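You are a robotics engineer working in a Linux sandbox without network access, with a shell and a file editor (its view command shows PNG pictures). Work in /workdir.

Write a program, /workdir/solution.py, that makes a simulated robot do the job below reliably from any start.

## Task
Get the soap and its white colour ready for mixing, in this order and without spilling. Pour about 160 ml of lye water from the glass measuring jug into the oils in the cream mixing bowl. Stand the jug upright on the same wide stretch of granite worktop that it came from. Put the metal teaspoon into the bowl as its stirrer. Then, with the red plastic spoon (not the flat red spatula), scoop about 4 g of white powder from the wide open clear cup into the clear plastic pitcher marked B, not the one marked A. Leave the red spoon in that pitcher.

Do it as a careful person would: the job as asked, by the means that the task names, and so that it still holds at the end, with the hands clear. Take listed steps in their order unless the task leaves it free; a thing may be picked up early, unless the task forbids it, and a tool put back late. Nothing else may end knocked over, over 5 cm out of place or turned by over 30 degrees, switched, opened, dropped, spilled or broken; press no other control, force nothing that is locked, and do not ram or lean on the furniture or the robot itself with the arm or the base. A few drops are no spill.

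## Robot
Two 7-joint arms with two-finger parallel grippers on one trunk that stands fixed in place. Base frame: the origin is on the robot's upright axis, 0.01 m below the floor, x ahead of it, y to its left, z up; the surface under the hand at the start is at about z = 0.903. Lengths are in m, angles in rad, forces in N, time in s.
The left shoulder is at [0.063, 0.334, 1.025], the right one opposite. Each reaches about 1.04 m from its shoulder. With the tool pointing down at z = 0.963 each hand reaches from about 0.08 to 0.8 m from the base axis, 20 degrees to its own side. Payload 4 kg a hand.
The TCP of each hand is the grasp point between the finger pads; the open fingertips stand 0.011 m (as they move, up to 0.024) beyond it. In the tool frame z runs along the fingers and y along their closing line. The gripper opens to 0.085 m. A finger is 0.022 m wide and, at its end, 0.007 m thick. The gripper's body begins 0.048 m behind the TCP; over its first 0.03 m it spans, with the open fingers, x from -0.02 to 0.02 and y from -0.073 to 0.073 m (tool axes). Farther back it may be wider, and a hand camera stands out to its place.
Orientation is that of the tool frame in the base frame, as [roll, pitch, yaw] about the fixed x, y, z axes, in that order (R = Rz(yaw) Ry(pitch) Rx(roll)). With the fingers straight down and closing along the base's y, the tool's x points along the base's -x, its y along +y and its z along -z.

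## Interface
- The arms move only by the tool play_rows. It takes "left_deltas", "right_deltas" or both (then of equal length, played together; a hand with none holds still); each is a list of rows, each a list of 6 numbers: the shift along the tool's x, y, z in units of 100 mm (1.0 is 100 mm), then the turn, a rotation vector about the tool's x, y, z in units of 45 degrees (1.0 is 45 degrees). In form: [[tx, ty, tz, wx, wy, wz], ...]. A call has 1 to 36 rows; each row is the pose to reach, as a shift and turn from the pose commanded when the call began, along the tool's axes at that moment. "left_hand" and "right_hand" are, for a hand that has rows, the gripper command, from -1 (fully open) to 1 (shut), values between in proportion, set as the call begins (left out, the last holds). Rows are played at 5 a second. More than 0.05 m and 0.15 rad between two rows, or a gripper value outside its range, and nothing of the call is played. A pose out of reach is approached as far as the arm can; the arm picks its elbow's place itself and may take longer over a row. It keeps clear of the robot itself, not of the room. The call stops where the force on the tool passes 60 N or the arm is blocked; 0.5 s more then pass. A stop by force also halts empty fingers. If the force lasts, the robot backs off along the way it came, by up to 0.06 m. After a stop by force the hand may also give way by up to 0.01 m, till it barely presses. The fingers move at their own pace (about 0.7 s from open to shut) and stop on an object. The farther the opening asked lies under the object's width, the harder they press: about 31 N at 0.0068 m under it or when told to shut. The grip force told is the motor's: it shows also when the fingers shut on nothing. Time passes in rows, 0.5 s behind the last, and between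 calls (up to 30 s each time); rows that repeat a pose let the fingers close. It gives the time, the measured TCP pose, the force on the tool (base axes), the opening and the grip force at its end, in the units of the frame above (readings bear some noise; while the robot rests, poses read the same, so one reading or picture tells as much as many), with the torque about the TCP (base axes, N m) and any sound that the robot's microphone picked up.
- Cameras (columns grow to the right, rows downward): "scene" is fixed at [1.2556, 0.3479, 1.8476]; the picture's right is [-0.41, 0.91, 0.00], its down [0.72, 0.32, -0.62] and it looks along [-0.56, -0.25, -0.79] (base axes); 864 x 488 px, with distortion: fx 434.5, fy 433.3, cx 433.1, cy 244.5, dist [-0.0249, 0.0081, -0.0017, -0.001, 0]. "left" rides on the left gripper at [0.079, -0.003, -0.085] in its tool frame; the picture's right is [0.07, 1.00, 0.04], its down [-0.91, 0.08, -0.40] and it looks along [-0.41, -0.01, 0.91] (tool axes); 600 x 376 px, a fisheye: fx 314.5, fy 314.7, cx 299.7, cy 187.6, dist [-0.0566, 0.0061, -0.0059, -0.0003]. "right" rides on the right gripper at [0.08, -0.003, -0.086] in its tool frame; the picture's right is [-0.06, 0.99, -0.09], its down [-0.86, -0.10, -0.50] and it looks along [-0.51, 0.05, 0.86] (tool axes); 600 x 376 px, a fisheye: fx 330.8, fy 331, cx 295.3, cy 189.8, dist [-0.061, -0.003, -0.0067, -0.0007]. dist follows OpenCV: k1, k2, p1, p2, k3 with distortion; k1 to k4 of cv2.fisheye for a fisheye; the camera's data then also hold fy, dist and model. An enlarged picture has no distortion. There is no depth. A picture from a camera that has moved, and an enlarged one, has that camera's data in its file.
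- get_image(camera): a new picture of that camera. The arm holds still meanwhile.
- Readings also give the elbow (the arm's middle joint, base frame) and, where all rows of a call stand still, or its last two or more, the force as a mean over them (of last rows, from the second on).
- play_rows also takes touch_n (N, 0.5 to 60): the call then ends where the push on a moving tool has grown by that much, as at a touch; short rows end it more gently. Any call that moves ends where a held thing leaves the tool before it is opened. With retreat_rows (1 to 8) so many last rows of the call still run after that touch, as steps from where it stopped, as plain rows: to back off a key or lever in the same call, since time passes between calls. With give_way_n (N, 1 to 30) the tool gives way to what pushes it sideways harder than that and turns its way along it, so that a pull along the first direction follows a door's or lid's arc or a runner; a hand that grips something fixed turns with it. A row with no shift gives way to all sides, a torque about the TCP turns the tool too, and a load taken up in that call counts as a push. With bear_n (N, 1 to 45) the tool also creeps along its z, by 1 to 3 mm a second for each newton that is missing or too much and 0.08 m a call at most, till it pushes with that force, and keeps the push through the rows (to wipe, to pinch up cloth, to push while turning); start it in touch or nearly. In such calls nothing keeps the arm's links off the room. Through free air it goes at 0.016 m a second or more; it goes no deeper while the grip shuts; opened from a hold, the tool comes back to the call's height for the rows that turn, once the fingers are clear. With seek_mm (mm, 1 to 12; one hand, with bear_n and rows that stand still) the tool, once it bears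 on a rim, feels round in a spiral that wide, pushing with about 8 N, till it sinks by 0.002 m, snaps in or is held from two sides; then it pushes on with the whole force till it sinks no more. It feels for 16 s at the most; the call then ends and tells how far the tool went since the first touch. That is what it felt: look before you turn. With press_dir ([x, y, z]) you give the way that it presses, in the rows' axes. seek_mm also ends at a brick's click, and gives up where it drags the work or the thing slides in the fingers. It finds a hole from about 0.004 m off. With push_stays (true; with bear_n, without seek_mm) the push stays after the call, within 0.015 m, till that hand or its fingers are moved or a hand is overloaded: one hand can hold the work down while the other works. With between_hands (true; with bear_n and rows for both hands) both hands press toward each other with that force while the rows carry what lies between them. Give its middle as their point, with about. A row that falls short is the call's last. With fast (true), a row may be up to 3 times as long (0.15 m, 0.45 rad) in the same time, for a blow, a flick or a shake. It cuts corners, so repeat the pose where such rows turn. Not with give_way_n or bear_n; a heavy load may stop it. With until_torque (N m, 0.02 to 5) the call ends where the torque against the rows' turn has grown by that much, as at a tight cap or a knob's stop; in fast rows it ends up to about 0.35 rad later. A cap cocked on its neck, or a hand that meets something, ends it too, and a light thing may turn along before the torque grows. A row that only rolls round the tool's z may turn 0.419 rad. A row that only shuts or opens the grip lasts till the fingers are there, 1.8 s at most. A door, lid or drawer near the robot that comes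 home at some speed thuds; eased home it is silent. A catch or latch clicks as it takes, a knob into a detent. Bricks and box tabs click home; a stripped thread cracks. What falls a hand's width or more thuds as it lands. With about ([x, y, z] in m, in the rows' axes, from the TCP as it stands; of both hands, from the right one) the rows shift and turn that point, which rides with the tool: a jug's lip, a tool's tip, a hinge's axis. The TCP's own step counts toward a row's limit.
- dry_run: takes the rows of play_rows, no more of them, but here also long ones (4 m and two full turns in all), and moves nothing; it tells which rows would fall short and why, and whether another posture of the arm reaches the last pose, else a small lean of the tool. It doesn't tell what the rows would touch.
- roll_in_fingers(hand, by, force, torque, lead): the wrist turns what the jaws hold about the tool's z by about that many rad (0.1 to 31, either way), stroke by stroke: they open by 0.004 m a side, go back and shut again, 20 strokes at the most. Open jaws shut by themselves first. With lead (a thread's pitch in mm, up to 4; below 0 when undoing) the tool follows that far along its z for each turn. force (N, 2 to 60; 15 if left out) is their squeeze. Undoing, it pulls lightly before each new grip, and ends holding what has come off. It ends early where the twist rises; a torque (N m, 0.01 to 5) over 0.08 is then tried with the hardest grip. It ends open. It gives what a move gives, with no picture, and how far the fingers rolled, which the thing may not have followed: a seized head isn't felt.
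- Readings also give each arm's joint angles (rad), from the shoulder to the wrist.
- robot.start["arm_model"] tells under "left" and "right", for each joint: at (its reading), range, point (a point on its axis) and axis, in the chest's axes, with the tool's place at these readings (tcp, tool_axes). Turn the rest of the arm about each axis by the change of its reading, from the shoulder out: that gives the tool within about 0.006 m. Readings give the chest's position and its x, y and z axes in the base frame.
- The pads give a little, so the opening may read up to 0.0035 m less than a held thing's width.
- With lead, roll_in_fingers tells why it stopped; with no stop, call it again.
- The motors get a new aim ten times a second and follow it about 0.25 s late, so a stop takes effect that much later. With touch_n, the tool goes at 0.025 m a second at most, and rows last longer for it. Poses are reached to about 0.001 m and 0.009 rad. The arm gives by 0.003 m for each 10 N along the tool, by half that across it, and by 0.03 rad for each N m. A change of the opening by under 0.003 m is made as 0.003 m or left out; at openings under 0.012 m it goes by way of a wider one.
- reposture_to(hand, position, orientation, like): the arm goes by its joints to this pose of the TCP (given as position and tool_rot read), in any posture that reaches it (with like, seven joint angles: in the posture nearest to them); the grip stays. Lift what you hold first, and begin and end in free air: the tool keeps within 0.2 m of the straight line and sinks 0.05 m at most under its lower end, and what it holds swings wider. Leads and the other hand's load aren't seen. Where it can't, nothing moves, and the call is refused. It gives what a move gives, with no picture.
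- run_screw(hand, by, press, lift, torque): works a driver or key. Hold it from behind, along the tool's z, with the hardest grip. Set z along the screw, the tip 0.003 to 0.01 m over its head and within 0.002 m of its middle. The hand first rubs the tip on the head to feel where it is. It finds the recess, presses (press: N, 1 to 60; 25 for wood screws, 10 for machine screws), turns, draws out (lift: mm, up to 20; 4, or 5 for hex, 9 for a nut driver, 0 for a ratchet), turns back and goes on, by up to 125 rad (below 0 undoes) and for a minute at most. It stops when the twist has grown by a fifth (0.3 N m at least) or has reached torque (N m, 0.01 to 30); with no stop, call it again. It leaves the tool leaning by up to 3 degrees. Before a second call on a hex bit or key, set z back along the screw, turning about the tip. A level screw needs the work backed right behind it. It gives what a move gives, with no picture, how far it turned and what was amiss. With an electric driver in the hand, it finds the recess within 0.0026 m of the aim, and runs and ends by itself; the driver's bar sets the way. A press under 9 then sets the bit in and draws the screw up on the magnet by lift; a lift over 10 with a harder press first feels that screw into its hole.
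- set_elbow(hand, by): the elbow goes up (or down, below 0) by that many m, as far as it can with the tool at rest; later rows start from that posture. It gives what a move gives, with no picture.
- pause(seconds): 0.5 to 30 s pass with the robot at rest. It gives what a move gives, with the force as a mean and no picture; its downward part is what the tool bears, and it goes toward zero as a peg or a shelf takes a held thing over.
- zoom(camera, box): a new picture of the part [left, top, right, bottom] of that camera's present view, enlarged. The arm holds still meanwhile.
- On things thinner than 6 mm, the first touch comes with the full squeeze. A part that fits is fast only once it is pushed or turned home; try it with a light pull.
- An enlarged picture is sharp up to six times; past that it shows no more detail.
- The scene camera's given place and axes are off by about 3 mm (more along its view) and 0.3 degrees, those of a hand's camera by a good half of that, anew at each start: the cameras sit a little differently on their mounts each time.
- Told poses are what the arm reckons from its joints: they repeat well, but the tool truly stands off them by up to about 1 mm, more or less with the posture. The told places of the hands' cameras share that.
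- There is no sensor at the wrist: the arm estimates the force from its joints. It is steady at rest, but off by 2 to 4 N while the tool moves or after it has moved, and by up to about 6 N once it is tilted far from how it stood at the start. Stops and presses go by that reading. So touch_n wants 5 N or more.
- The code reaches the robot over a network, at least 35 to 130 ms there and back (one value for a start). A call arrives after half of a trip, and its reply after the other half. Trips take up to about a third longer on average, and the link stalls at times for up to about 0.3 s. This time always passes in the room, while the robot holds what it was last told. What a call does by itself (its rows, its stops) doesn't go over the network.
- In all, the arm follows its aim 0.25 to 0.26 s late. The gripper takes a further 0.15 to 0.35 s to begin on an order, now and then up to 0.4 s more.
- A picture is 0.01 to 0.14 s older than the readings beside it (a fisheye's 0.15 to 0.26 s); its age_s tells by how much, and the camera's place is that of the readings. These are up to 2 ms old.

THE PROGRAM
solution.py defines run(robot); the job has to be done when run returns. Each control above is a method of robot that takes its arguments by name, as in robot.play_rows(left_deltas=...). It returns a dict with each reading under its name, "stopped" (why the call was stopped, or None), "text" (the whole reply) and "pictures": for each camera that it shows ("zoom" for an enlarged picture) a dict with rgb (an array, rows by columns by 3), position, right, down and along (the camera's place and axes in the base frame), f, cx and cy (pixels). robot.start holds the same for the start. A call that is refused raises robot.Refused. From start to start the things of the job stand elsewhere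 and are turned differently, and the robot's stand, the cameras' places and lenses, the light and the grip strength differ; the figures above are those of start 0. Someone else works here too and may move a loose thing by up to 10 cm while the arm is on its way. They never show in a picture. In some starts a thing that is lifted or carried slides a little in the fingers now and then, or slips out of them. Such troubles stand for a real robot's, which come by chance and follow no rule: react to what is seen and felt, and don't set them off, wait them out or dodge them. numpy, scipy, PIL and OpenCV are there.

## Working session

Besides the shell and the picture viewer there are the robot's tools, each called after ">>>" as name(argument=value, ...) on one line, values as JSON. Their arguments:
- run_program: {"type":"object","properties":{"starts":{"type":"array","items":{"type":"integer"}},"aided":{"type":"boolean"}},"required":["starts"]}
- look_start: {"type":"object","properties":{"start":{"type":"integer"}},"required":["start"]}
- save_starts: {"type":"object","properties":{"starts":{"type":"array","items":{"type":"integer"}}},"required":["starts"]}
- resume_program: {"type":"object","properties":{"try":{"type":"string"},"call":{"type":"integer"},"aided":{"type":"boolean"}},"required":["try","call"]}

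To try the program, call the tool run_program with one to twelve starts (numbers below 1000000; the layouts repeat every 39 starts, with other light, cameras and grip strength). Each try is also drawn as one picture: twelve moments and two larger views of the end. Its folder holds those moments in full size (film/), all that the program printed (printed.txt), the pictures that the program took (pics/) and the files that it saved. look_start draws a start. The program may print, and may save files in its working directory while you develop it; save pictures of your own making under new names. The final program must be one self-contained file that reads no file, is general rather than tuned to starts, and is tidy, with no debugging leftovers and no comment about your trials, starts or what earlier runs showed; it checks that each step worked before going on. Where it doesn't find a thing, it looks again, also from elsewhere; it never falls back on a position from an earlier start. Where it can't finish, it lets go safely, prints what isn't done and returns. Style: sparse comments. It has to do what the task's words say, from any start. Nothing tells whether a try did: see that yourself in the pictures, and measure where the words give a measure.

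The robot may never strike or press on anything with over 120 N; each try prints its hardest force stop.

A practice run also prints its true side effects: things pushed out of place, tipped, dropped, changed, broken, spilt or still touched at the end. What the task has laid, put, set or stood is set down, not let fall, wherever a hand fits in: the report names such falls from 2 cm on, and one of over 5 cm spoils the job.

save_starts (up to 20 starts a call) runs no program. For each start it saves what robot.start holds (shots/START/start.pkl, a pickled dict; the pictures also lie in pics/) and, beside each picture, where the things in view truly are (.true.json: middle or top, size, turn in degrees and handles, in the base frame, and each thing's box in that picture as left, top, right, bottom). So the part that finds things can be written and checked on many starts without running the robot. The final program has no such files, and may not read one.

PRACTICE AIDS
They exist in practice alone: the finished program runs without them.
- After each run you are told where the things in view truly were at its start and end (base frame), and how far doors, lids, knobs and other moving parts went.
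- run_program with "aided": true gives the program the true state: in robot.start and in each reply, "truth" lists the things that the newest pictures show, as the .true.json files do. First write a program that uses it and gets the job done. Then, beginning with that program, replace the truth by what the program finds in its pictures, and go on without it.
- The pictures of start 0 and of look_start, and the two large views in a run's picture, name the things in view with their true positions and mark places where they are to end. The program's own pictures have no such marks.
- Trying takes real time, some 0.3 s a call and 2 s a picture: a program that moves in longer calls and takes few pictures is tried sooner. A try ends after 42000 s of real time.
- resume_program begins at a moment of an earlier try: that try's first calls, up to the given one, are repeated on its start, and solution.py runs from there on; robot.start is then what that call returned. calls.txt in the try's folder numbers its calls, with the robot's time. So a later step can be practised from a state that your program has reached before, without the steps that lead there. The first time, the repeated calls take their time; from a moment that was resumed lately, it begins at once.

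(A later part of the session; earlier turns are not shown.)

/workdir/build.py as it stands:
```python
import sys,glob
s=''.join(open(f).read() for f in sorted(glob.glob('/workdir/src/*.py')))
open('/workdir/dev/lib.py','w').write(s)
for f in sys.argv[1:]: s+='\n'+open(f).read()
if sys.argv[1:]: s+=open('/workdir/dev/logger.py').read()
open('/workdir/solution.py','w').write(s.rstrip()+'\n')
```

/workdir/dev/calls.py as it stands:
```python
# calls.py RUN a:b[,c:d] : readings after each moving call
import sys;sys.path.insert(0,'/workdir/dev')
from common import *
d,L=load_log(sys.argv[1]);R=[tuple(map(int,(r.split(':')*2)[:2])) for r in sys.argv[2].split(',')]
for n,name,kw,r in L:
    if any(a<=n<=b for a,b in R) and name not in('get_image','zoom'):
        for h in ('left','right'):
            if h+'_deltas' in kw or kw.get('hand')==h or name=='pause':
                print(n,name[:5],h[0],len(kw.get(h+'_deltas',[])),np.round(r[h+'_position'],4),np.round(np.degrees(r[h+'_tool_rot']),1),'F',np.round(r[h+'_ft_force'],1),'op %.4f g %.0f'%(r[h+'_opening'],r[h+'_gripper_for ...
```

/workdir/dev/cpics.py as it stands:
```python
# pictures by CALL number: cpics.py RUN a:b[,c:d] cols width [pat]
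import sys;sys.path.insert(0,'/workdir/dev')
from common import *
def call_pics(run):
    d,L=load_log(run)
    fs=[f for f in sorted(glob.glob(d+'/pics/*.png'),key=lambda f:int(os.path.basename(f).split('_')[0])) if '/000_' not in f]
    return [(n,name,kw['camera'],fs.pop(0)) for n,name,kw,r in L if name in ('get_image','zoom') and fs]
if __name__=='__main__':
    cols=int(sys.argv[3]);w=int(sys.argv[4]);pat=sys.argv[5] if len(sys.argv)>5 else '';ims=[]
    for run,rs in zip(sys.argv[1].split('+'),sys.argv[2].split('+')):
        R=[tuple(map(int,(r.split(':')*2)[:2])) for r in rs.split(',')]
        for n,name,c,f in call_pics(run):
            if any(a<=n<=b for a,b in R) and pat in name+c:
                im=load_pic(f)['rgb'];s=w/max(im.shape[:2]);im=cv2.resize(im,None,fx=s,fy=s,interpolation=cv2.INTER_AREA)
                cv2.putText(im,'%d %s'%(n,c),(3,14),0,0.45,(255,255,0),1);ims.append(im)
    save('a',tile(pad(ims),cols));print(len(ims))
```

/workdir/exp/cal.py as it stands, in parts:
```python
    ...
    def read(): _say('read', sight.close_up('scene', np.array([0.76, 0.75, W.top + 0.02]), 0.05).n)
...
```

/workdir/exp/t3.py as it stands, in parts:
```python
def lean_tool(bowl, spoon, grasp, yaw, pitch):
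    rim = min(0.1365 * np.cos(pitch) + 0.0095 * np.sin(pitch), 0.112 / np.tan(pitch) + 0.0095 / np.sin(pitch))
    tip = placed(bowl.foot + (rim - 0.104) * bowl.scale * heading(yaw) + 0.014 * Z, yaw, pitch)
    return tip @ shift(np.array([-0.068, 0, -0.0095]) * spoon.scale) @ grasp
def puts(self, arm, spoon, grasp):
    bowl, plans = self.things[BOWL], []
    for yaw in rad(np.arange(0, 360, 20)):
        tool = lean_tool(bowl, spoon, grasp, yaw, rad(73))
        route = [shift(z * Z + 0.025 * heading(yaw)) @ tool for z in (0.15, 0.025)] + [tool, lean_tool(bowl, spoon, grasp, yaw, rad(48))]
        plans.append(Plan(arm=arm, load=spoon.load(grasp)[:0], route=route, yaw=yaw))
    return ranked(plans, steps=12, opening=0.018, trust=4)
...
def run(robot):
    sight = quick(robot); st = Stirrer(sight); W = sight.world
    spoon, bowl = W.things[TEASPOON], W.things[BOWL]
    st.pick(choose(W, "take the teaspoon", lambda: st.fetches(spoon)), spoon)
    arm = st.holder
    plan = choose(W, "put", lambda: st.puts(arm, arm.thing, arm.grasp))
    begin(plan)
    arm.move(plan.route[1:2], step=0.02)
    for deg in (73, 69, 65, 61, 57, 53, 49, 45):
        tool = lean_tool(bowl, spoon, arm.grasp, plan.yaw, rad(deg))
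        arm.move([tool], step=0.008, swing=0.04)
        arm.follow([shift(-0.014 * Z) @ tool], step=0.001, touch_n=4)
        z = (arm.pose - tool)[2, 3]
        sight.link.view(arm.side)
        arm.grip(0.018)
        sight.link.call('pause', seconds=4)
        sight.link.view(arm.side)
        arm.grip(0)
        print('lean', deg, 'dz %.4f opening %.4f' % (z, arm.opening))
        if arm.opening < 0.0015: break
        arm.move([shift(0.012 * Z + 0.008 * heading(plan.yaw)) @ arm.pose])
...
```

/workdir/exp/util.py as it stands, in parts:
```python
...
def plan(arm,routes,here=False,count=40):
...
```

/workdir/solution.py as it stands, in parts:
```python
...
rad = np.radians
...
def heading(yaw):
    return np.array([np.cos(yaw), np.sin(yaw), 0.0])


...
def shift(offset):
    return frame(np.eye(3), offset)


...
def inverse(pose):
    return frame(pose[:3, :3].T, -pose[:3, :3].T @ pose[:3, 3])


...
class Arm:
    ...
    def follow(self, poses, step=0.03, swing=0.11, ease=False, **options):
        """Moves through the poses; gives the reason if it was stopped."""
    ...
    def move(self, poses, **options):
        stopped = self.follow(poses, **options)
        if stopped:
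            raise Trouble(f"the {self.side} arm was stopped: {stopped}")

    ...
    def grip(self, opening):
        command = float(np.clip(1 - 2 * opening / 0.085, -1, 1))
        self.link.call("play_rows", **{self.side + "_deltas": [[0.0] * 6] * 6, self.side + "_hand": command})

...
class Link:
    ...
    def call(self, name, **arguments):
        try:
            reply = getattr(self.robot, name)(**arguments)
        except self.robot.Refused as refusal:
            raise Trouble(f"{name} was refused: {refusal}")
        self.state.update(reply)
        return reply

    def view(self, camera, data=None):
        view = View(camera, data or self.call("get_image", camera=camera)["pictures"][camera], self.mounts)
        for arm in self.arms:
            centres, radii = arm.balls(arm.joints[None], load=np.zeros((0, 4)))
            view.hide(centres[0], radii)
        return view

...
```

>>> run_program(starts=[19538,10007,7816,11718,15600,23409,3905,2032,1017,46,41,39], aided=true)

```text
start 19538: the program ran to its end; ended at 115 s after 51 calls; force stops 0; side effects: none; picture: runs/031_start19538/film.png
truly, at the start (base frame, m): glass measuring jug middle [0.373, -0.363, 0.94], turned 74.0 degrees; mixing bowl middle [0.411, -0.037, 0.948], turned 180.0 degrees; granite worktop top [0.608, -0.004, 0.888], turned -176.0 degrees; teaspoon middle [0.233, -0.016, 0.895], turned 71.0 degrees; plastic spoon middle [0.328, 0.374, 0.891], turned -154.0 degrees; clear powder cup middle [0.267, 0.228, 0.926], turned -141.0 degrees; plastic pitcher middle [0.5, 0.219, 0.957], turned 158.0 degrees
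truly, at the end (base frame, m): glass measuring jug middle [0.373, -0.363, 0.94], turned 74.0 degrees; mixing bowl middle [0.411, -0.037, 0.948], turned 180.0 degrees; granite worktop top [0.608, -0.004, 0.888], turned -176.0 degrees; plastic spoon middle [0.328, 0.374, 0.891], turned -154.0 degrees; clear powder cup middle [0.267, 0.228, 0.926], turned -141.0 degrees; plastic pitcher middle [0.5, 0.219, 0.957], turned 158.0 degrees; small mica pot middle [0.757, -0.017, 0.909], turned -131.0 degrees; black glove middle [0.733, -0.267, 0.898], turned -76.0 degrees; top tool chest drawer middle [0.808, -0.039, 0.765], slid to 0.0 (shut 0.0, open 0.466); menthol jar middle [0.865, 0.145, 0.929], turned -149.0 degrees; green mica pouch middle [0.901, -0.05, 0.988], turned -57.0 degrees
truly, parts that move: top tool chest drawer slides from 0 (shut) to 466 (open) mm: 0 at the start, 0 to 0 on the way, 0 at the end
real 642 s | lean 61 dz -0.0101 opening 0.0000

start 10007: the program ran to its end; ended at 124 s after 61 calls; force stops 0; side effects: teaspoon was dropped, not set down; teaspoon was let fall 5 cm into its place; picture: runs/031_start10007/film.png
truly, at the start (base frame, m): glass measuring jug middle [0.384, -0.311, 0.939], turned 134.0 degrees; mixing bowl middle [0.575, 0.023, 0.947], turned -174.0 degrees; teaspoon middle [0.289, 0.358, 0.894], turned 41.0 degrees; plastic spoon middle [0.321, -0.023, 0.89], turned -140.0 degrees; clear powder cup middle [0.29, 0.199, 0.925], turned 14.0 degrees; plastic pitcher middle [0.586, 0.268, 0.955], turned -143.0 degrees; kitchen roll middle [0.301, 0.551, 1.004], turned 79.0 degrees; wooden soap mould middle [0.578, 0.44, 0.931], turned -175.0 degrees
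truly, at the end (base frame, m): glass measuring jug middle [0.384, -0.311, 0.939], turned 134.0 degrees; mixing bowl middle [0.575, 0.023, 0.947], turned -174.0 degrees; teaspoon middle [0.577, 0.032, 0.902], turned -103.0 degrees; plastic spoon middle [0.321, -0.023, 0.89], turned -140.0 degrees; clear powder cup middle [0.29, 0.199, 0.925], turned 14.0 degrees; plastic pitcher middle [0.586, 0.268, 0.955], turned -143.0 degrees; menthol jar middle [0.775, 0.092, 0.928], turned -129.0 degrees; small mica pot middle [0.759, -0.083, 0.908], turned 143.0 degrees; clear cup lid middle [0.798, 0.264, 0.893], turned 140.0 degrees; top tool chest drawer middle [0.809, -0.032, 0.765], slid to 0.0 (shut 0.0, open 0.462); kitchen roll middle [0.301, 0.551, 1.004], turned 79.0 degrees; gold jar lid middle [0.89, 0.153, 0.893], turned -166.0 degrees; black glove middle [0.712, -0.242, 0.897], turned -62.0 degrees; green mica pouch middle [0.936, -0.05, 0.987], turned -95.0 degrees; wooden soap mould middle [0.578, 0.44, 0.931], turned -175.0 degrees; second tool chest drawer middle [0.809, -0.032, 0.624], slid to 0.0 (shut 0.0, open 0.462)
truly, parts that move: top tool chest drawer slides from 0 (shut) to 462 (open) mm: 0 at the start, 0 to 0 on the way, 0 at the end; second tool chest drawer slides from 0 (shut) to 462 (open) mm: 0 at the start, 0 to 0 on the way, 0 at the end
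real 720 s | <run_path>.Trouble: the right arm was stopped: stopped in row 1 (right hand): the held thing left the tool; the commanded pose is now the measured one

start 7816: the program ran to its end; ended at 104 s after 47 calls; force stops 0; side effects: teaspoon is still touched; picture: runs/031_start7816/film.png
truly, at the start (base frame, m): glass measuring jug middle [0.21, -0.384, 0.957], turned 147.0 degrees; mixing bowl middle [0.457, 0.015, 0.965], turned 173.0 degrees; granite worktop top [0.589, -0.089, 0.905], turned 175.0 degrees; teaspoon middle [0.279, 0.346, 0.911], turned -71.0 degrees; plastic spoon middle [0.229, -0.068, 0.907], turned 9.0 degrees; clear powder cup middle [0.236, 0.061, 0.943], turned 5.0 degrees; plastic pitcher middle [0.655, 0.165, 0.974], turned 84.0 degrees; kitchen roll middle [0.429, -0.411, 1.018], turned -23.0 degrees
truly, at the end (base frame, m): glass measuring jug middle [0.21, -0.384, 0.957], turned 147.0 degrees; mixing bowl middle [0.458, 0.015, 0.965], turned 173.0 degrees; granite worktop top [0.589, -0.089, 0.905], turned 175.0 degrees; teaspoon middle [0.527, 0.016, 0.969], turned 179.0 degrees; plastic spoon middle [0.229, -0.068, 0.907], turned 9.0 degrees; clear powder cup middle [0.236, 0.061, 0.943], turned 5.0 degrees; plastic pitcher middle [0.655, 0.165, 0.974], turned 84.0 degrees; small mica pot middle [0.684, -0.187, 0.925], turned -174.0 degrees; kitchen roll middle [0.429, -0.411, 1.018], turned -23.0 degrees; menthol jar middle [0.83, -0.06, 0.946], turned 150.0 degrees; clear cup lid middle [0.831, 0.136, 0.911], turned 122.0 degrees; wooden soap mould middle [0.649, 0.356, 0.949], turned 172.0 degrees; black glove middle [0.654, -0.321, 0.914], turned -42.0 degrees; tub lid middle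 [0.818, -0.221, 1.012], turned -8.0 degrees; shea butter tub middle [0.818, -0.221, 0.96], turned -8.0 degrees
real 599 s | lean 61 dz -0.0036 opening 0.0000

start 11718: the program ran to its end; ended at 155 s after 80 calls; force stops 0; side effects: none; picture: runs/031_start11718/film.png
truly, at the start (base frame, m): glass measuring jug middle [0.302, -0.252, 0.94], turned -164.0 degrees; mixing bowl middle [0.57, 0.012, 0.949], turned -176.0 degrees; teaspoon middle [0.195, 0.378, 0.896], turned -109.0 degrees; plastic spoon middle [0.414, 0.025, 0.892], turned 95.0 degrees; clear powder cup middle [0.284, -0.043, 0.927], turned 153.0 degrees; plastic pitcher middle [0.635, 0.267, 0.957], turned 3.0 degrees; kitchen roll middle [0.345, 0.563, 1.005], turned -170.0 degrees
truly, at the end (base frame, m): glass measuring jug middle [0.302, -0.252, 0.94], turned -164.0 degrees; mixing bowl middle [0.57, 0.012, 0.949], turned -176.0 degrees; granite worktop top [0.604, -0.015, 0.889], turned -176.0 degrees; plastic spoon middle [0.414, 0.025, 0.892], turned 95.0 degrees; clear powder cup middle [0.284, -0.043, 0.927], turned 153.0 degrees; plastic pitcher middle [0.635, 0.267, 0.957], turned 3.0 degrees; small mica pot middle [0.736, -0.093, 0.909], turned -124.0 degrees; black glove middle [0.697, -0.279, 0.899], turned -127.0 degrees; shea butter tub middle [0.866, -0.11, 0.944], turned 36.0 degrees; tub lid middle [0.866, -0.11, 0.995], turned 36.0 degrees; menthol jar middle [0.87, 0.073, 0.93], turned 157.0 degrees; green mica pouch middle [0.967, -0.036, 0.988], turned -99.0 degrees; dropper cap middle [0.936, -0.206, 0.96], turned -176.0 degrees; peppermint oil bottle middle [0.936, -0.206, 0.933], turned -176.0 degrees; gold jar lid middle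 [0.929, 0.181, 0.895], turned 153.0 degrees; wooden soap mould middle [0.588, 0.413, 0.933], turned -170.0 degrees
real 717 s | lean 45 dz -0.0105 opening 0.0000

start 15600: the program ran to its end; ended at 62 s after 26 calls; force stops 0; side effects: teaspoon was dropped, not set down; teaspoon was let fall 6 cm into its place; picture: runs/031_start15600/film.png
truly, at the start (base frame, m): glass measuring jug middle [0.349, -0.442, 0.955], turned 67.0 degrees; mixing bowl middle [0.566, -0.107, 0.963], turned 175.0 degrees; granite worktop top [0.596, -0.14, 0.903], turned 175.0 degrees; teaspoon middle [0.468, 0.085, 0.91], turned -15.0 degrees; plastic spoon middle [0.189, -0.403, 0.906], turned 87.0 degrees; clear powder cup middle [0.301, 0.07, 0.941], turned -117.0 degrees; plastic pitcher middle [0.639, 0.156, 0.971], turned -163.0 degrees
truly, at the end (base frame, m): glass measuring jug middle [0.349, -0.442, 0.955], turned 67.0 degrees; mixing bowl middle [0.566, -0.107, 0.963], turned 175.0 degrees; teaspoon middle [0.568, -0.112, 0.915], turned -78.0 degrees; plastic spoon middle [0.189, -0.403, 0.906], turned 87.0 degrees; clear powder cup middle [0.301, 0.07, 0.941], turned -117.0 degrees; plastic pitcher middle [0.639, 0.156, 0.971], turned -163.0 degrees; small mica pot middle [0.733, -0.198, 0.923], turned -155.0 degrees; menthol jar middle [0.867, -0.074, 0.944], turned -143.0 degrees; clear cup lid middle [0.859, 0.111, 0.909], turned 178.0 degrees; wooden soap mould middle [0.643, 0.297, 0.947], turned 171.0 degrees; top tool chest drawer middle [0.788, -0.206, 0.78], slid to 0.0 (shut 0.0, open 0.466); green mica pouch middle [0.878, -0.199, 1.003], turned -77.0 degrees; gold jar lid middle [0.942, -0.029, 0.908], turned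 -148.0 degrees; black glove middle [0.732, -0.397, 0.912], turned -39.0 degrees
truly, parts that move: top tool chest drawer slides from 0 (shut) to 466 (open) mm: 0 at the start, 0 to 0 on the way, 0 at the end
real 408 s | lean 73 dz -0.0090 opening 0.0000

start 23409: the program ran to its end; ended at 143 s after 72 calls; force stops 0; side effects: none; picture: runs/031_start23409/film.png
truly, at the start (base frame, m): glass measuring jug middle [0.501, -0.227, 0.948], turned 27.0 degrees; mixing bowl middle [0.589, 0.02, 0.957], turned -174.0 degrees; teaspoon middle [0.349, 0.351, 0.903], turned -163.0 degrees; plastic spoon middle [0.349, -0.22, 0.899], turned 132.0 degrees; clear powder cup middle [0.352, 0.049, 0.935], turned -94.0 degrees; plastic pitcher middle [0.6, 0.26, 0.965], turned -166.0 degrees
truly, at the end (base frame, m): glass measuring jug middle [0.501, -0.227, 0.948], turned 27.0 degrees; mixing bowl middle [0.589, 0.02, 0.957], turned -174.0 degrees; granite worktop top [0.624, -0.005, 0.896], turned -174.0 degrees; plastic spoon middle [0.349, -0.22, 0.899], turned 132.0 degrees; clear powder cup middle [0.352, 0.049, 0.935], turned -94.0 degrees; plastic pitcher middle [0.6, 0.26, 0.965], turned -166.0 degrees; small mica pot middle [0.791, -0.011, 0.917], turned -172.0 degrees; menthol jar middle [0.797, 0.098, 0.937], turned -129.0 degrees; black glove middle [0.736, -0.265, 0.906], turned -91.0 degrees; green mica pouch middle [0.905, 0.052, 0.997], turned -119.0 degrees; dropper cap middle [0.966, -0.185, 0.968], turned -174.0 degrees; peppermint oil bottle middle [0.966, -0.185, 0.941], turned -174.0 degrees; gold jar lid middle [0.952, 0.214, 0.902], turned 172.0 degrees; clear cup lid middle [0.86, 0.35, 0.903], turned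 -159.0 degrees; wooden soap mould middle [0.593, 0.434, 0.94], turned -173.0 degrees
real 819 s | lean 49 dz -0.0101 opening 0.0000

start 3905: the program ran to its end; ended at 62 s after 25 calls; force stops 0; side effects: none; picture: runs/031_start3905/film.png
truly, at the start (base frame, m): glass measuring jug middle [0.51, -0.36, 0.943], turned -50.0 degrees; mixing bowl middle [0.606, -0.07, 0.951], turned 179.0 degrees; teaspoon middle [0.429, 0.296, 0.898], turned -121.0 degrees; plastic spoon middle [0.311, -0.339, 0.894], turned 55.0 degrees; clear powder cup middle [0.295, 0.11, 0.929], turned -89.0 degrees; plastic pitcher middle [0.631, 0.175, 0.959], turned 85.0 degrees
truly, at the end (base frame, m): glass measuring jug middle [0.51, -0.36, 0.943], turned -50.0 degrees; mixing bowl middle [0.606, -0.07, 0.951], turned 179.0 degrees; granite worktop top [0.638, -0.1, 0.891], turned 179.0 degrees; plastic spoon middle [0.311, -0.339, 0.894], turned 55.0 degrees; clear powder cup middle [0.295, 0.11, 0.929], turned -89.0 degrees; plastic pitcher middle [0.631, 0.175, 0.959], turned 85.0 degrees; small mica pot middle [0.778, -0.164, 0.912], turned 122.0 degrees; menthol jar middle [0.794, -0.012, 0.932], turned 131.0 degrees; black glove middle [0.687, -0.369, 0.901], turned -98.0 degrees; green mica pouch middle [0.95, -0.159, 0.991], turned -80.0 degrees; dropper cap middle [0.953, -0.32, 0.962], turned 179.0 degrees; peppermint oil bottle middle [0.953, -0.32, 0.935], turned 179.0 degrees; gold jar lid middle [0.956, 0.096, 0.897], turned -156.0 degrees; clear cup lid middle [0.885, 0.209, 0.898], turned 175.0 degrees
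truly, parts that move: hob power key slides from 0 (shut) to 1 (open) mm: -0 at the start, -0 to -0 on the way, -0 at the end; kitchen scale tare button slides from 0 (shut) to 2 (open) mm: -0 at the start, -0 to -0 on the way, -0 at the end; front right zone key slides from 0 (shut) to 1 (open) mm: -0 at the start, -0 to -0 on the way, -0 at the end
real 322 s | lean 73 dz -0.0082 opening 0.0000

start 2032: the program ran to its end; ended at 31 s after 12 calls; force stops 0; side effects: the hand isn't clear of teaspoon; picture: runs/031_start2032/film.png
truly, at the start (base frame, m): glass measuring jug middle [0.502, -0.294, 0.944], turned 125.0 degrees; mixing bowl middle [0.61, -0.03, 0.952], turned 180.0 degrees; teaspoon middle [0.395, 0.34, 0.899], turned -166.0 degrees; plastic spoon middle [0.32, -0.232, 0.895], turned 91.0 degrees; clear powder cup middle [0.51, 0.175, 0.93], turned 40.0 degrees; plastic pitcher middle [0.665, 0.191, 0.96], turned 16.0 degrees; tub lid middle [0.406, 0.519, 1.003], turned -16.0 degrees
truly, at the end (base frame, m): glass measuring jug middle [0.502, -0.294, 0.944], turned 125.0 degrees; mixing bowl middle [0.61, -0.03, 0.952], turned 180.0 degrees; teaspoon middle [0.395, 0.34, 0.899], turned -166.0 degrees; plastic spoon middle [0.32, -0.232, 0.895], turned 91.0 degrees; clear powder cup middle [0.51, 0.175, 0.93], turned 40.0 degrees; plastic pitcher middle [0.665, 0.191, 0.96], turned 16.0 degrees; shea butter tub middle [0.406, 0.519, 0.952], turned -16.0 degrees; tub lid middle [0.406, 0.519, 1.003], turned -16.0 degrees; wooden soap mould middle [0.657, 0.378, 0.936], turned 174.0 degrees; silicone spatula middle [0.714, 0.588, 0.902], turned -111.0 degrees; plastic pitcher middle [0.516, 0.751, 0.965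], turned -145.0 degrees
real 33 s | <run_path>.Trouble: the teaspoon is not in the left hand

start 1017: the program ran to its end; ended at 84 s after 39 calls; force stops 0; side effects: none; picture: runs/031_start1017/film.png
truly, at the start (base frame, m): glass measuring jug middle [0.481, -0.304, 0.949], turned 126.0 degrees; mixing bowl middle [0.579, 0.009, 0.957], turned -170.0 degrees; teaspoon middle [0.273, 0.358, 0.904], turned 178.0 degrees; plastic spoon middle [0.338, -0.073, 0.9], turned 117.0 degrees; clear powder cup middle [0.292, 0.122, 0.936], turned 123.0 degrees; plastic pitcher middle [0.648, 0.269, 0.966], turned 152.0 degrees
truly, at the end (base frame, m): glass measuring jug middle [0.481, -0.304, 0.949], turned 126.0 degrees; mixing bowl middle [0.59, -0.001, 0.957], turned -173.0 degrees; granite worktop top [0.661, 0.003, 0.897], turned -174.0 degrees; teaspoon middle [0.617, -0.016, 0.926], turned 119.0 degrees; plastic spoon middle [0.338, -0.073, 0.9], turned 117.0 degrees; clear powder cup middle [0.292, 0.122, 0.936], turned 123.0 degrees; plastic pitcher middle [0.648, 0.269, 0.966], turned 152.0 degrees; small mica pot middle [0.816, -0.03, 0.918], turned -174.0 degrees; black glove middle [0.785, -0.213, 0.907], turned -14.0 degrees; menthol jar middle [0.848, 0.179, 0.938], turned -143.0 degrees; green mica pouch middle [0.934, 0.03, 0.998], turned -80.0 degrees; dropper cap middle [1.003, -0.18, 0.969], turned -174.0 degrees; peppermint oil bottle middle [1.003, -0.18, 0.942], turned -174.0 degrees; gold jar lid middle [0.97, 0.213, 0.903], turned 177.0 degrees; clear cup lid middle [0.908, 0.304, 0.904], turned 180.0 degrees
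real 767 s | lean 65 dz -0.0139 opening 0.0000

start 46: the program ran to its end; ended at 133 s after 63 calls; force stops 0; side effects: none; picture: runs/031_start46/film.png
truly, at the start (base frame, m): glass measuring jug middle [0.32, -0.237, 0.951], turned -10.0 degrees; mixing bowl middle [0.614, -0.006, 0.96], turned 173.0 degrees; teaspoon middle [0.371, 0.277, 0.906], turned -98.0 degrees; plastic spoon middle [0.246, -0.001, 0.902], turned -97.0 degrees; clear powder cup middle [0.377, 0.131, 0.938], turned -70.0 degrees; plastic pitcher middle [0.651, 0.199, 0.968], turned 9.0 degrees; washing-up liquid pump middle [0.502, 0.448, 1.068], slid to -0.0 (shut 0.0, open 0.013); kitchen roll middle [0.486, -0.341, 1.012], turned -10.0 degrees; washing-up liquid bottle middle [0.498, 0.438, 0.969], turned 158.0 degrees
truly, at the end (base frame, m): glass measuring jug middle [0.32, -0.237, 0.951], turned -10.0 degrees; mixing bowl middle [0.615, -0.006, 0.96], turned 173.0 degrees; plastic spoon middle [0.246, -0.001, 0.902], turned -97.0 degrees; clear powder cup middle [0.377, 0.131, 0.938], turned -70.0 degrees; plastic pitcher middle [0.651, 0.199, 0.968], turned 9.0 degrees; menthol jar middle [0.848, 0.007, 0.94], turned 158.0 degrees; small mica pot middle [0.79, -0.141, 0.92], turned -174.0 degrees; clear cup lid middle [0.881, 0.201, 0.906], turned 155.0 degrees; black glove middle [0.683, -0.315, 0.909], turned -119.0 degrees; green mica pouch middle [0.955, -0.13, 1.0], turned -129.0 degrees; kitchen roll middle [0.486, -0.341, 1.012], turned -10.0 degrees; gold jar lid middle [0.984, 0.162, 0.905], turned -134.0 degrees; dropper cap middle [0.937, -0.293, 0.971], turned 173.0 degrees; peppermint oil bottle middle [0.937, -0.293, 0.944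], turned 173.0 degrees; wooden soap mould middle [0.718, 0.401, 0.943], turned 177.0 degrees
truly, parts that move: washing-up liquid pump slides from 0 (shut) to 13 (open) mm: -0 at the start, -0 to -0 on the way, -0 at the end
real 630 s | lean 53 dz -0.0090 opening 0.0000

start 41: the program ran to its end; ended at 148 s after 72 calls; force stops 0; side effects: none; picture: runs/031_start41/film.png
truly, at the start (base frame, m): glass measuring jug middle [0.456, -0.493, 0.945], turned -114.0 degrees; mixing bowl middle [0.577, -0.078, 0.953], turned -94.0 degrees; teaspoon middle [0.29, 0.168, 0.899], turned -64.0 degrees; plastic spoon middle [0.257, -0.152, 0.895], turned 100.0 degrees; clear powder cup middle [0.37, -0.184, 0.931], turned -96.0 degrees; plastic pitcher middle [0.553, 0.126, 0.961], turned 10.0 degrees
truly, at the end (base frame, m): glass measuring jug middle [0.456, -0.493, 0.945], turned -114.0 degrees; mixing bowl middle [0.578, -0.078, 0.953], turned -94.0 degrees; granite worktop top [0.618, -0.172, 0.892], turned 176.0 degrees; plastic spoon middle [0.257, -0.152, 0.895], turned 100.0 degrees; clear powder cup middle [0.37, -0.184, 0.931], turned -96.0 degrees; plastic pitcher middle [0.553, 0.126, 0.961], turned 10.0 degrees; small mica pot middle [0.705, -0.236, 0.913], turned -135.0 degrees; kaolin clay tub middle [0.812, 0.008, 0.948], turned -49.0 degrees; tub lid middle [0.812, 0.008, 1.0], turned -49.0 degrees; menthol jar middle [0.873, -0.083, 0.934], turned -126.0 degrees; green mica pouch middle [0.894, -0.237, 0.993], turned -124.0 degrees; top tool chest drawer middle [0.812, -0.235, 0.769], slid to 0.0 (shut 0.0, open 0.468); clear cup lid middle [0.889, 0.111, 0.899], turned -175.0 degrees; gold jar lid middle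 [0.938, 0.009, 0.898], turned -152.0 degrees; wooden soap mould middle [0.67, 0.274, 0.937], turned 175.0 degrees; black glove middle [0.751, -0.447, 0.902], turned -79.0 degrees
truly, parts that move: top tool chest drawer slides from 0 (shut) to 468 (open) mm: 0 at the start, 0 to 0 on the way, 0 at the end
real 597 s | lean 49 dz -0.0090 opening 0.0000

start 39: the program ran to its end; ended at 107 s after 50 calls; force stops 0; side effects: none; picture: runs/031_start39/film.png
truly, at the start (base frame, m): glass measuring jug middle [0.347, -0.448, 0.973], turned 67.0 degrees; mixing bowl middle [0.569, -0.108, 0.981], turned 175.0 degrees; teaspoon middle [0.468, 0.088, 0.927], turned -15.0 degrees; plastic spoon middle [0.183, -0.408, 0.923], turned 87.0 degrees; clear powder cup middle [0.299, 0.073, 0.959], turned -117.0 degrees; plastic pitcher middle [0.643, 0.161, 0.99], turned -163.0 degrees
truly, at the end (base frame, m): glass measuring jug middle [0.347, -0.448, 0.973], turned 67.0 degrees; mixing bowl middle [0.569, -0.108, 0.981], turned 175.0 degrees; teaspoon middle [0.572, -0.113, 0.932], turned -79.0 degrees; plastic spoon middle [0.183, -0.408, 0.923], turned 87.0 degrees; clear powder cup middle [0.299, 0.073, 0.959], turned -117.0 degrees; plastic pitcher middle [0.643, 0.161, 0.99], turned -163.0 degrees; small mica pot middle [0.738, -0.2, 0.941], turned -155.0 degrees; menthol jar middle [0.874, -0.073, 0.962], turned -143.0 degrees; clear cup lid middle [0.866, 0.116, 0.926], turned 178.0 degrees; green mica pouch middle [0.887, -0.201, 1.022], turned -77.0 degrees; wooden soap mould middle [0.647, 0.305, 0.965], turned 171.0 degrees; gold jar lid middle [0.95, -0.027, 0.926], turned -148.0 degrees; black glove middle [0.736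, -0.403, 0.93], turned -39.0 degrees
real 607 s | lean 61 dz -0.0115 opening 0.0000
```

```bash
cd /workdir && for d in runs/031*; do echo "$d: $(grep -h '^lean' $d/out.txt | awk '{printf "%s(%.1f,%.1f) ", $2, $4*1000, $6*1000}')"; done; cat runs/031_start2032/out.txt | head; python3 dev/cpics.py 031_start15600 18:26 2 600; cp v/a.png v/b.png;  python3 dev/cpics.py 031_start11718 18:80 4 400
```

```text
runs/031_start10007: 73(-7.7,6.7) 69(-7.7,6.7) 65(-8.5,6.4) 61(-9.0,6.4) 57(-9.3,6.4) 
runs/031_start1017: 73(-6.0,8.4) 69(-9.8,2.4) 65(-13.9,0.0) 
runs/031_start11718: 73(-8.4,7.0) 69(-7.9,7.0) 65(-8.3,7.0) 61(-8.7,7.0) 57(-9.8,7.0) 53(-10.1,7.0) 49(-9.9,7.0) 45(-10.5,0.0) 
runs/031_start15600: 73(-9.0,0.0) 
runs/031_start19538: 73(-9.8,7.2) 69(-9.0,7.2) 65(-9.5,7.2) 61(-10.1,0.0) 
runs/031_start2032: 
runs/031_start23409: 73(-6.3,7.1) 69(-6.8,7.1) 65(-7.1,7.1) 61(-8.4,7.1) 57(-8.9,7.1) 53(-9.6,7.1) 49(-10.1,0.0) 
runs/031_start39: 73(-10.1,7.2) 69(-10.1,7.2) 65(-10.3,7.2) 61(-11.5,0.0) 
runs/031_start3905: 73(-8.2,0.0) 
runs/031_start41: 73(-6.8,7.1) 69(-6.9,7.1) 65(-7.4,7.1) 61(-7.9,7.1) 57(-8.1,7.1) 53(-8.5,7.1) 49(-9.0,0.0) 
runs/031_start46: 73(-8.9,7.2) 69(-8.9,7.2) 65(-9.3,7.2) 61(-10.0,7.2) 57(-11.2,7.2) 53(-9.0,0.0) 
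runs/031_start7816: 73(-9.6,6.8) 69(-3.7,7.2) 65(-3.5,7.2) 61(-3.6,0.0) 
  #4 t17 choose take the teaspoon: merit 0.65 share 1.0 left (0.6s)
   [stopped] 10 play_rows stopped in row 5 (left hand): the force on the tool changed by as much as was asked; the commanded pose now lies on the row's line, as far along as th
Traceback (most recent call last):
  File "solution.py", line 1881, in run
    try: _run(_R)
         ~~~~^^^^
  File "solution.py", line 1830, in run
    st.pick(choose(W, "take the teaspoon", lambda: st.fetches(spoon)), spoon)
    ~~~~~~~^^^^^^^^^^^^^^^^^^^^^^^^^^^^^^^^^^^^^^^^^^^^^^^^^^^^^^^^^^^^^^^^^^
  File "solution.py", line 1357, in pick
2
16
```

View /workdir/v/a.png

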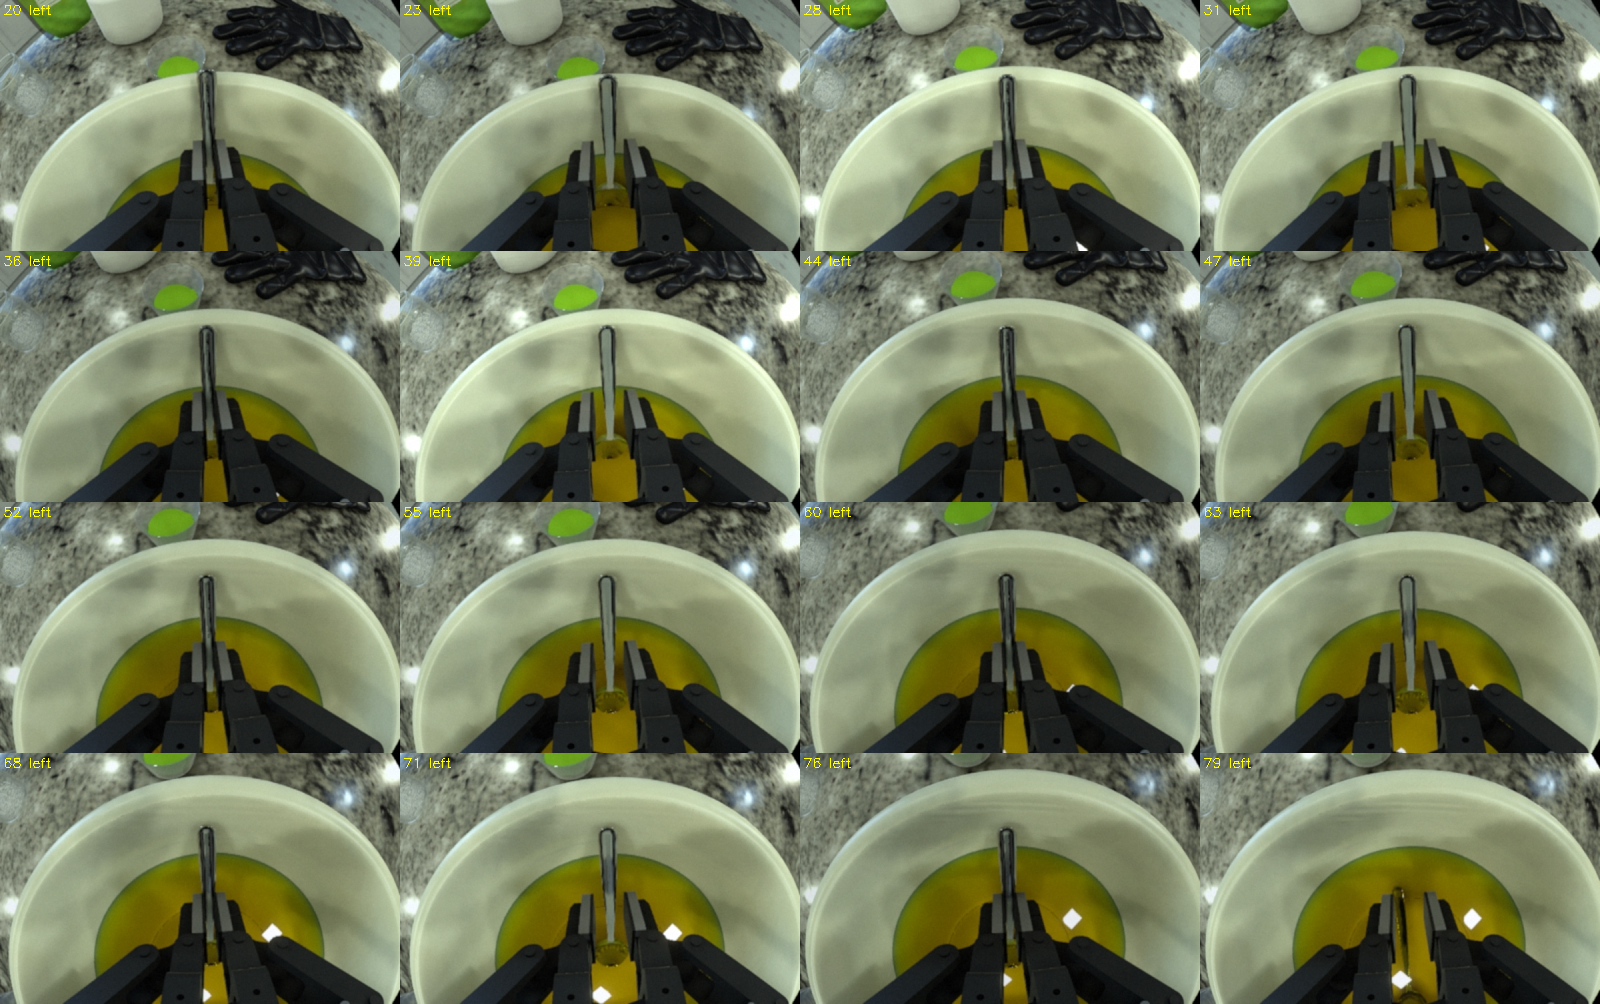

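```bash
cd /workdir && python3 dev/cpics.py 031_start3905 16:26 2 600; python3 -c "
import cv2,numpy as np
cv2.imwrite('v/a.png',np.vstack([cv2.imread('v/b.png'),cv2.imread('v/a.png')]))"; python3 dev/calls.py 031_start2032 6:12; python3 dev/calls.py 031_start15600 16:26; for r in 031_start11718 031_start19538 031_start23409 031_start39 031_start41 031_start46 031_start7816 031_start3905 031_start1017 031_start10007; do python3 dev/calls.py $r 5:16 | grep -B1 "stopped" | cut -c1-120; done
```

```text
2
6 repos l 0 [0.3545 0.3823 1.1544] [165.3   0.9  17.6] F [-1.1  0.6  0.9] op 0.0175 g 0  
7 repos l 0 [0.4112 0.3435 0.999 ] [-180.    22.3   13.8] F [ 0.8  0.8 -0.3] op 0.0175 g 0  
8 play_ l 4 [0.4118 0.3448 0.9491] [-179.8   21.9   14.5] F [ 1.5 -0.1  0.4] op 0.0175 g 0  
9 play_ l 5 [0.4121 0.3442 0.9301] [179.9  20.8  14. ] F [ 0.3 -0.9  2.6] op 0.0175 g 0  
10 play_ l 18 [0.4126 0.3444 0.9291] [179.9  19.9  13.9] F [ 0.7 -0.2  1.6] op 0.0175 g 0 stopped in row 5 ( 
11 play_ l 1 [0.4126 0.3444 0.9297] [179.9  20.1  13.9] F [1.  0.1 1. ] op 0.0175 g 0  
12 play_ l 6 [0.4127 0.3444 0.9298] [179.9  20.1  13.9] F [1.  0.1 1. ] op 0.0000 g 66  
16 repos r 0 [0.2401 0.1098 1.5372] [ 117.1  -24.4 -174.7] F [ 0.2 -2.6 -1.8] op 0.0068 g 43  
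17 repos r 0 [0.4293 0.0757 1.3312] [141.4 -44.9 156.2] F [ 0.2 -2.8 -1.7] op 0.0068 g 43  
18 repos r 0 [ 0.5589 -0.066   1.1498] [179.5 -59.  100.7] F [ 0.4 -2.9 -1.3] op 0.0068 g 43  
19 play_ r 7 [ 0.5581 -0.0656  1.0257] [-179.6  -59.1   99.4] F [ 0.7 -3.3 -1. ] op 0.0068 g 42  
20 play_ r 5 [ 0.5538 -0.0405  1.0003] [-179.6  -59.    99.4] F [ 0.1 -3.2 -0.7] op 0.0068 g 43  
21 play_ r 14 [ 0.5548 -0.0415  0.9913] [-179.7  -59.1   99.9] F [ 1.1 -4.3 -0.3] op 0.0068 g 43 stopped in row 13  
23 play_ r 6 [ 0.5545 -0.0404  0.9916] [-179.7  -59.1  100. ] F [ 0.9 -3.  -0.8] op 0.0180 g 0  
24 pause l 0 [0.2455 0.3683 1.2781] [156.7 -24.2  21.5] F [-0.3 -0.6 -0.2] op 0.0851 g 0  
24 pause r 0 [ 0.5545 -0.0405  0.9915] [-179.7  -59.1  100. ] F [ 0.9 -3.4 -0.7] op 0.0180 g 0  
26 play_ r 6 [ 0.5545 -0.0405  0.9915] [179.3 -59.1 100.8] F [ 1.4 -3.3 -1. ] op 0.0000 g 35  
9 play_ l 5 [0.2007 0.3939 0.9243] [-180.    21.8   71. ] F [ 0.1 -0.2  0.8] op 0.0181 g 0  
10 play_ l 15 [0.2    0.3944 0.9155] [-179.8   22.2   71.1] F [-0.4  0.4  1.2] op 0.0181 g 0 stopped in row 12  
10 play_ l 5 [ 0.2275 -0.0322  0.9238] [-179.8   22.3 -108.5] F [-1.1  2.4  1.2] op 0.0180 g 0  
11 play_ l 16 [ 0.2271 -0.0322  0.9146] [-179.8   22.2 -109. ] F [-0.5  0.6  1.7] op 0.0180 g 0 stopped in row 13  
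8 play_ l 5 [0.3628 0.3556 0.9309] [-179.9   14.    17. ] F [-1.3  0.6  0. ] op 0.0180 g 0  
9 play_ l 15 [0.362  0.355  0.9224] [-179.9   13.7   17. ] F [-1.   1.3  0.3] op 0.0180 g 0 stopped in row 12  
10 play_ r 5 [0.4547 0.0915 0.9548] [-179.9   14.2  164.6] F [0.1 0.8 0.1] op 0.0179 g 0  
11 play_ r 15 [0.455  0.0919 0.9461] [-180.    13.7  165. ] F [-0.5  0.2  0.6] op 0.0175 g 0 stopped in row 14  
9 play_ l 5 [0.2841 0.1808 0.9266] [-179.9   14.1  116. ] F [1.9 1.3 1.1] op 0.0176 g 0  
10 play_ l 15 [0.2841 0.1802 0.9188] [-180.    14.1  116. ] F [0.  1.6 1.3] op 0.0176 g 0 stopped in row 11  
8 play_ l 5 [0.3729 0.2903 0.9347] [-179.8   14.    82.2] F [-1.3 -0.9  0.3] op 0.0181 g 0  
9 play_ l 16 [0.3733 0.2907 0.925 ] [-179.9   13.9   81.7] F [-1.2 -0.4 -0.3] op 0.0181 g 0 stopped in row 14  
8 play_ l 5 [0.2749 0.3598 0.94  ] [-179.9   14.   108.8] F [ 0.3  1.2 -0.8] op 0.0176 g 0  
9 play_ l 16 [0.2749 0.3597 0.9309] [-179.9   14.   109.3] F [-0.6  0.8  0.1] op 0.0176 g 0 stopped in row 13  
9 play_ l 5 [0.4366 0.3079 0.9261] [180.   14.1  59. ] F [-1.2  0.6  1. ] op 0.0177 g 0  
10 play_ l 16 [0.4364 0.3078 0.9171] [180.  14.  59.] F [-1.1  1.1  1.2] op 0.0177 g 0 stopped in row 14  
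8 play_ l 5 [0.2868 0.3578 0.9318] [180.   14.1  -2. ] F [-0.1  0.1 -1.5] op 0.0175 g 0  
9 play_ l 15 [0.2876 0.3578 0.9232] [180.  14.  -2.] F [ 0.2  0.3 -1.2] op 0.0175 g 0 stopped in row 12  
12 play_ r 5 [0.2793 0.3507 0.921 ] [-180.    29.9 -139.1] F [-0.6 -1.6  1.5] op 0.0185 g 0  
13 play_ r 14 [0.2796 0.3496 0.9133] [ 180.    30.  -139.2] F [-1.4 -0.4  3. ] op 0.0185 g 0 stopped in row 14  
```

View /workdir/v/a.png

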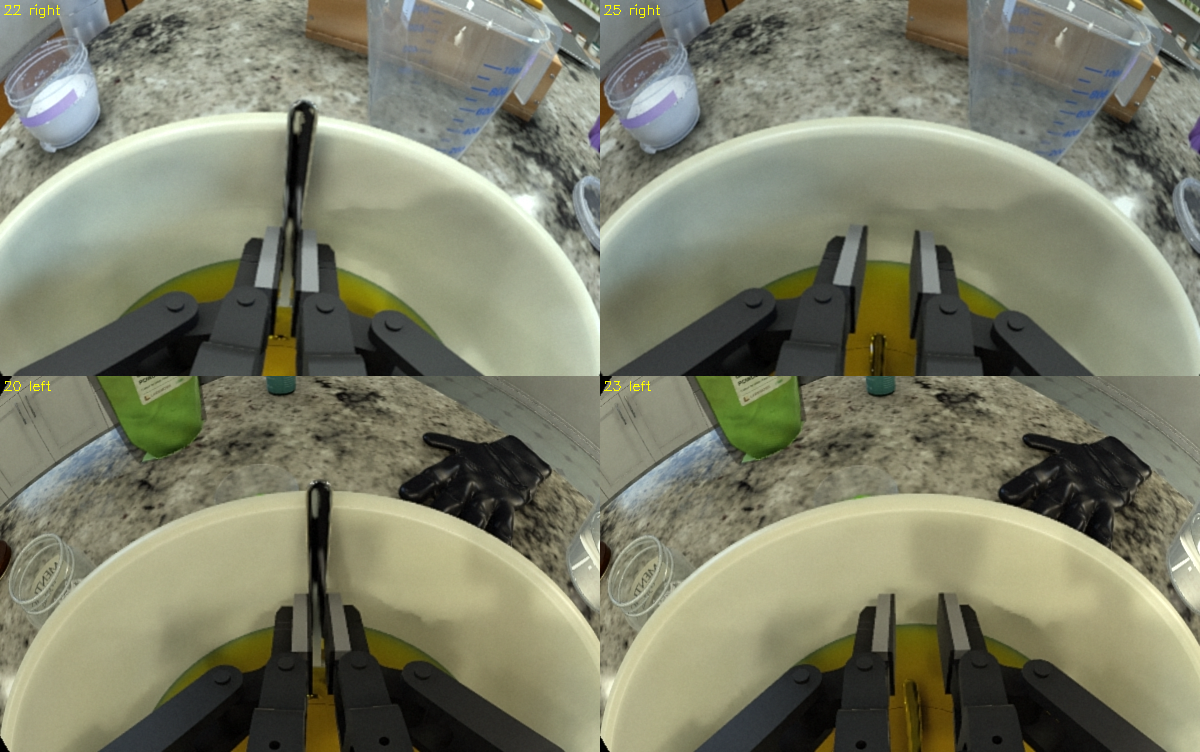

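```bash
cd /workdir && python3 - <<'EOF'
s=open('exp/t3.py').read()
a=s.index("    for deg in (73"); b=s.index("LIMIT")
s=s[:a]+'''    rng = np.random.default_rng(int(W.top * 1e6)); res = []
    for deg in (67, 67, 67, 70, 70, 70, 64, 64):
        e = rng.normal(0, 1, 3) * (0.0015, 0.0015, 0)
        tool = shift(e) @ lean_tool(bowl, spoon, arm.grasp, plan.yaw, rad(deg))
        arm.move([tool], step=0.012, swing=0.06, ease=True)
        arm.follow([shift(-0.014 * Z) @ tool], step=0.001, touch_n=4)
        z = (arm.pose - tool)[2, 3]
        arm.grip(0.018)
        sight.link.call('pause', seconds=3)
        if len(res) == 0: sight.link.view(arm.side)
        arm.grip(0)
        res.append('%d(%.1f,%.1f,%.1f)' % (deg, 1000 * e @ heading(plan.yaw), z * 1000, arm.opening * 1000))
        print(*res)
        if arm.opening < 0.0015: break
        arm.grasp = arm.grasp @ inverse(tool) @ shift(e @ heading(plan.yaw) * 0.5 * heading(plan.yaw)) @ tool
        arm.move([shift(0.012 * Z + 0.008 * heading(plan.yaw)) @ arm.pose])
    print(len(res), arm.opening)
'''+s[b:]
s=s.replace("yaw, rad(73))","yaw, rad(70))").replace("yaw, rad(48))","yaw, rad(63))")
open('exp/t4.py','w').write(s)
EOF
python3 build.py exp/trace.py exp/quick.py exp/t4.py && grep -c "67, 67" solution.py
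```

```text
1
```

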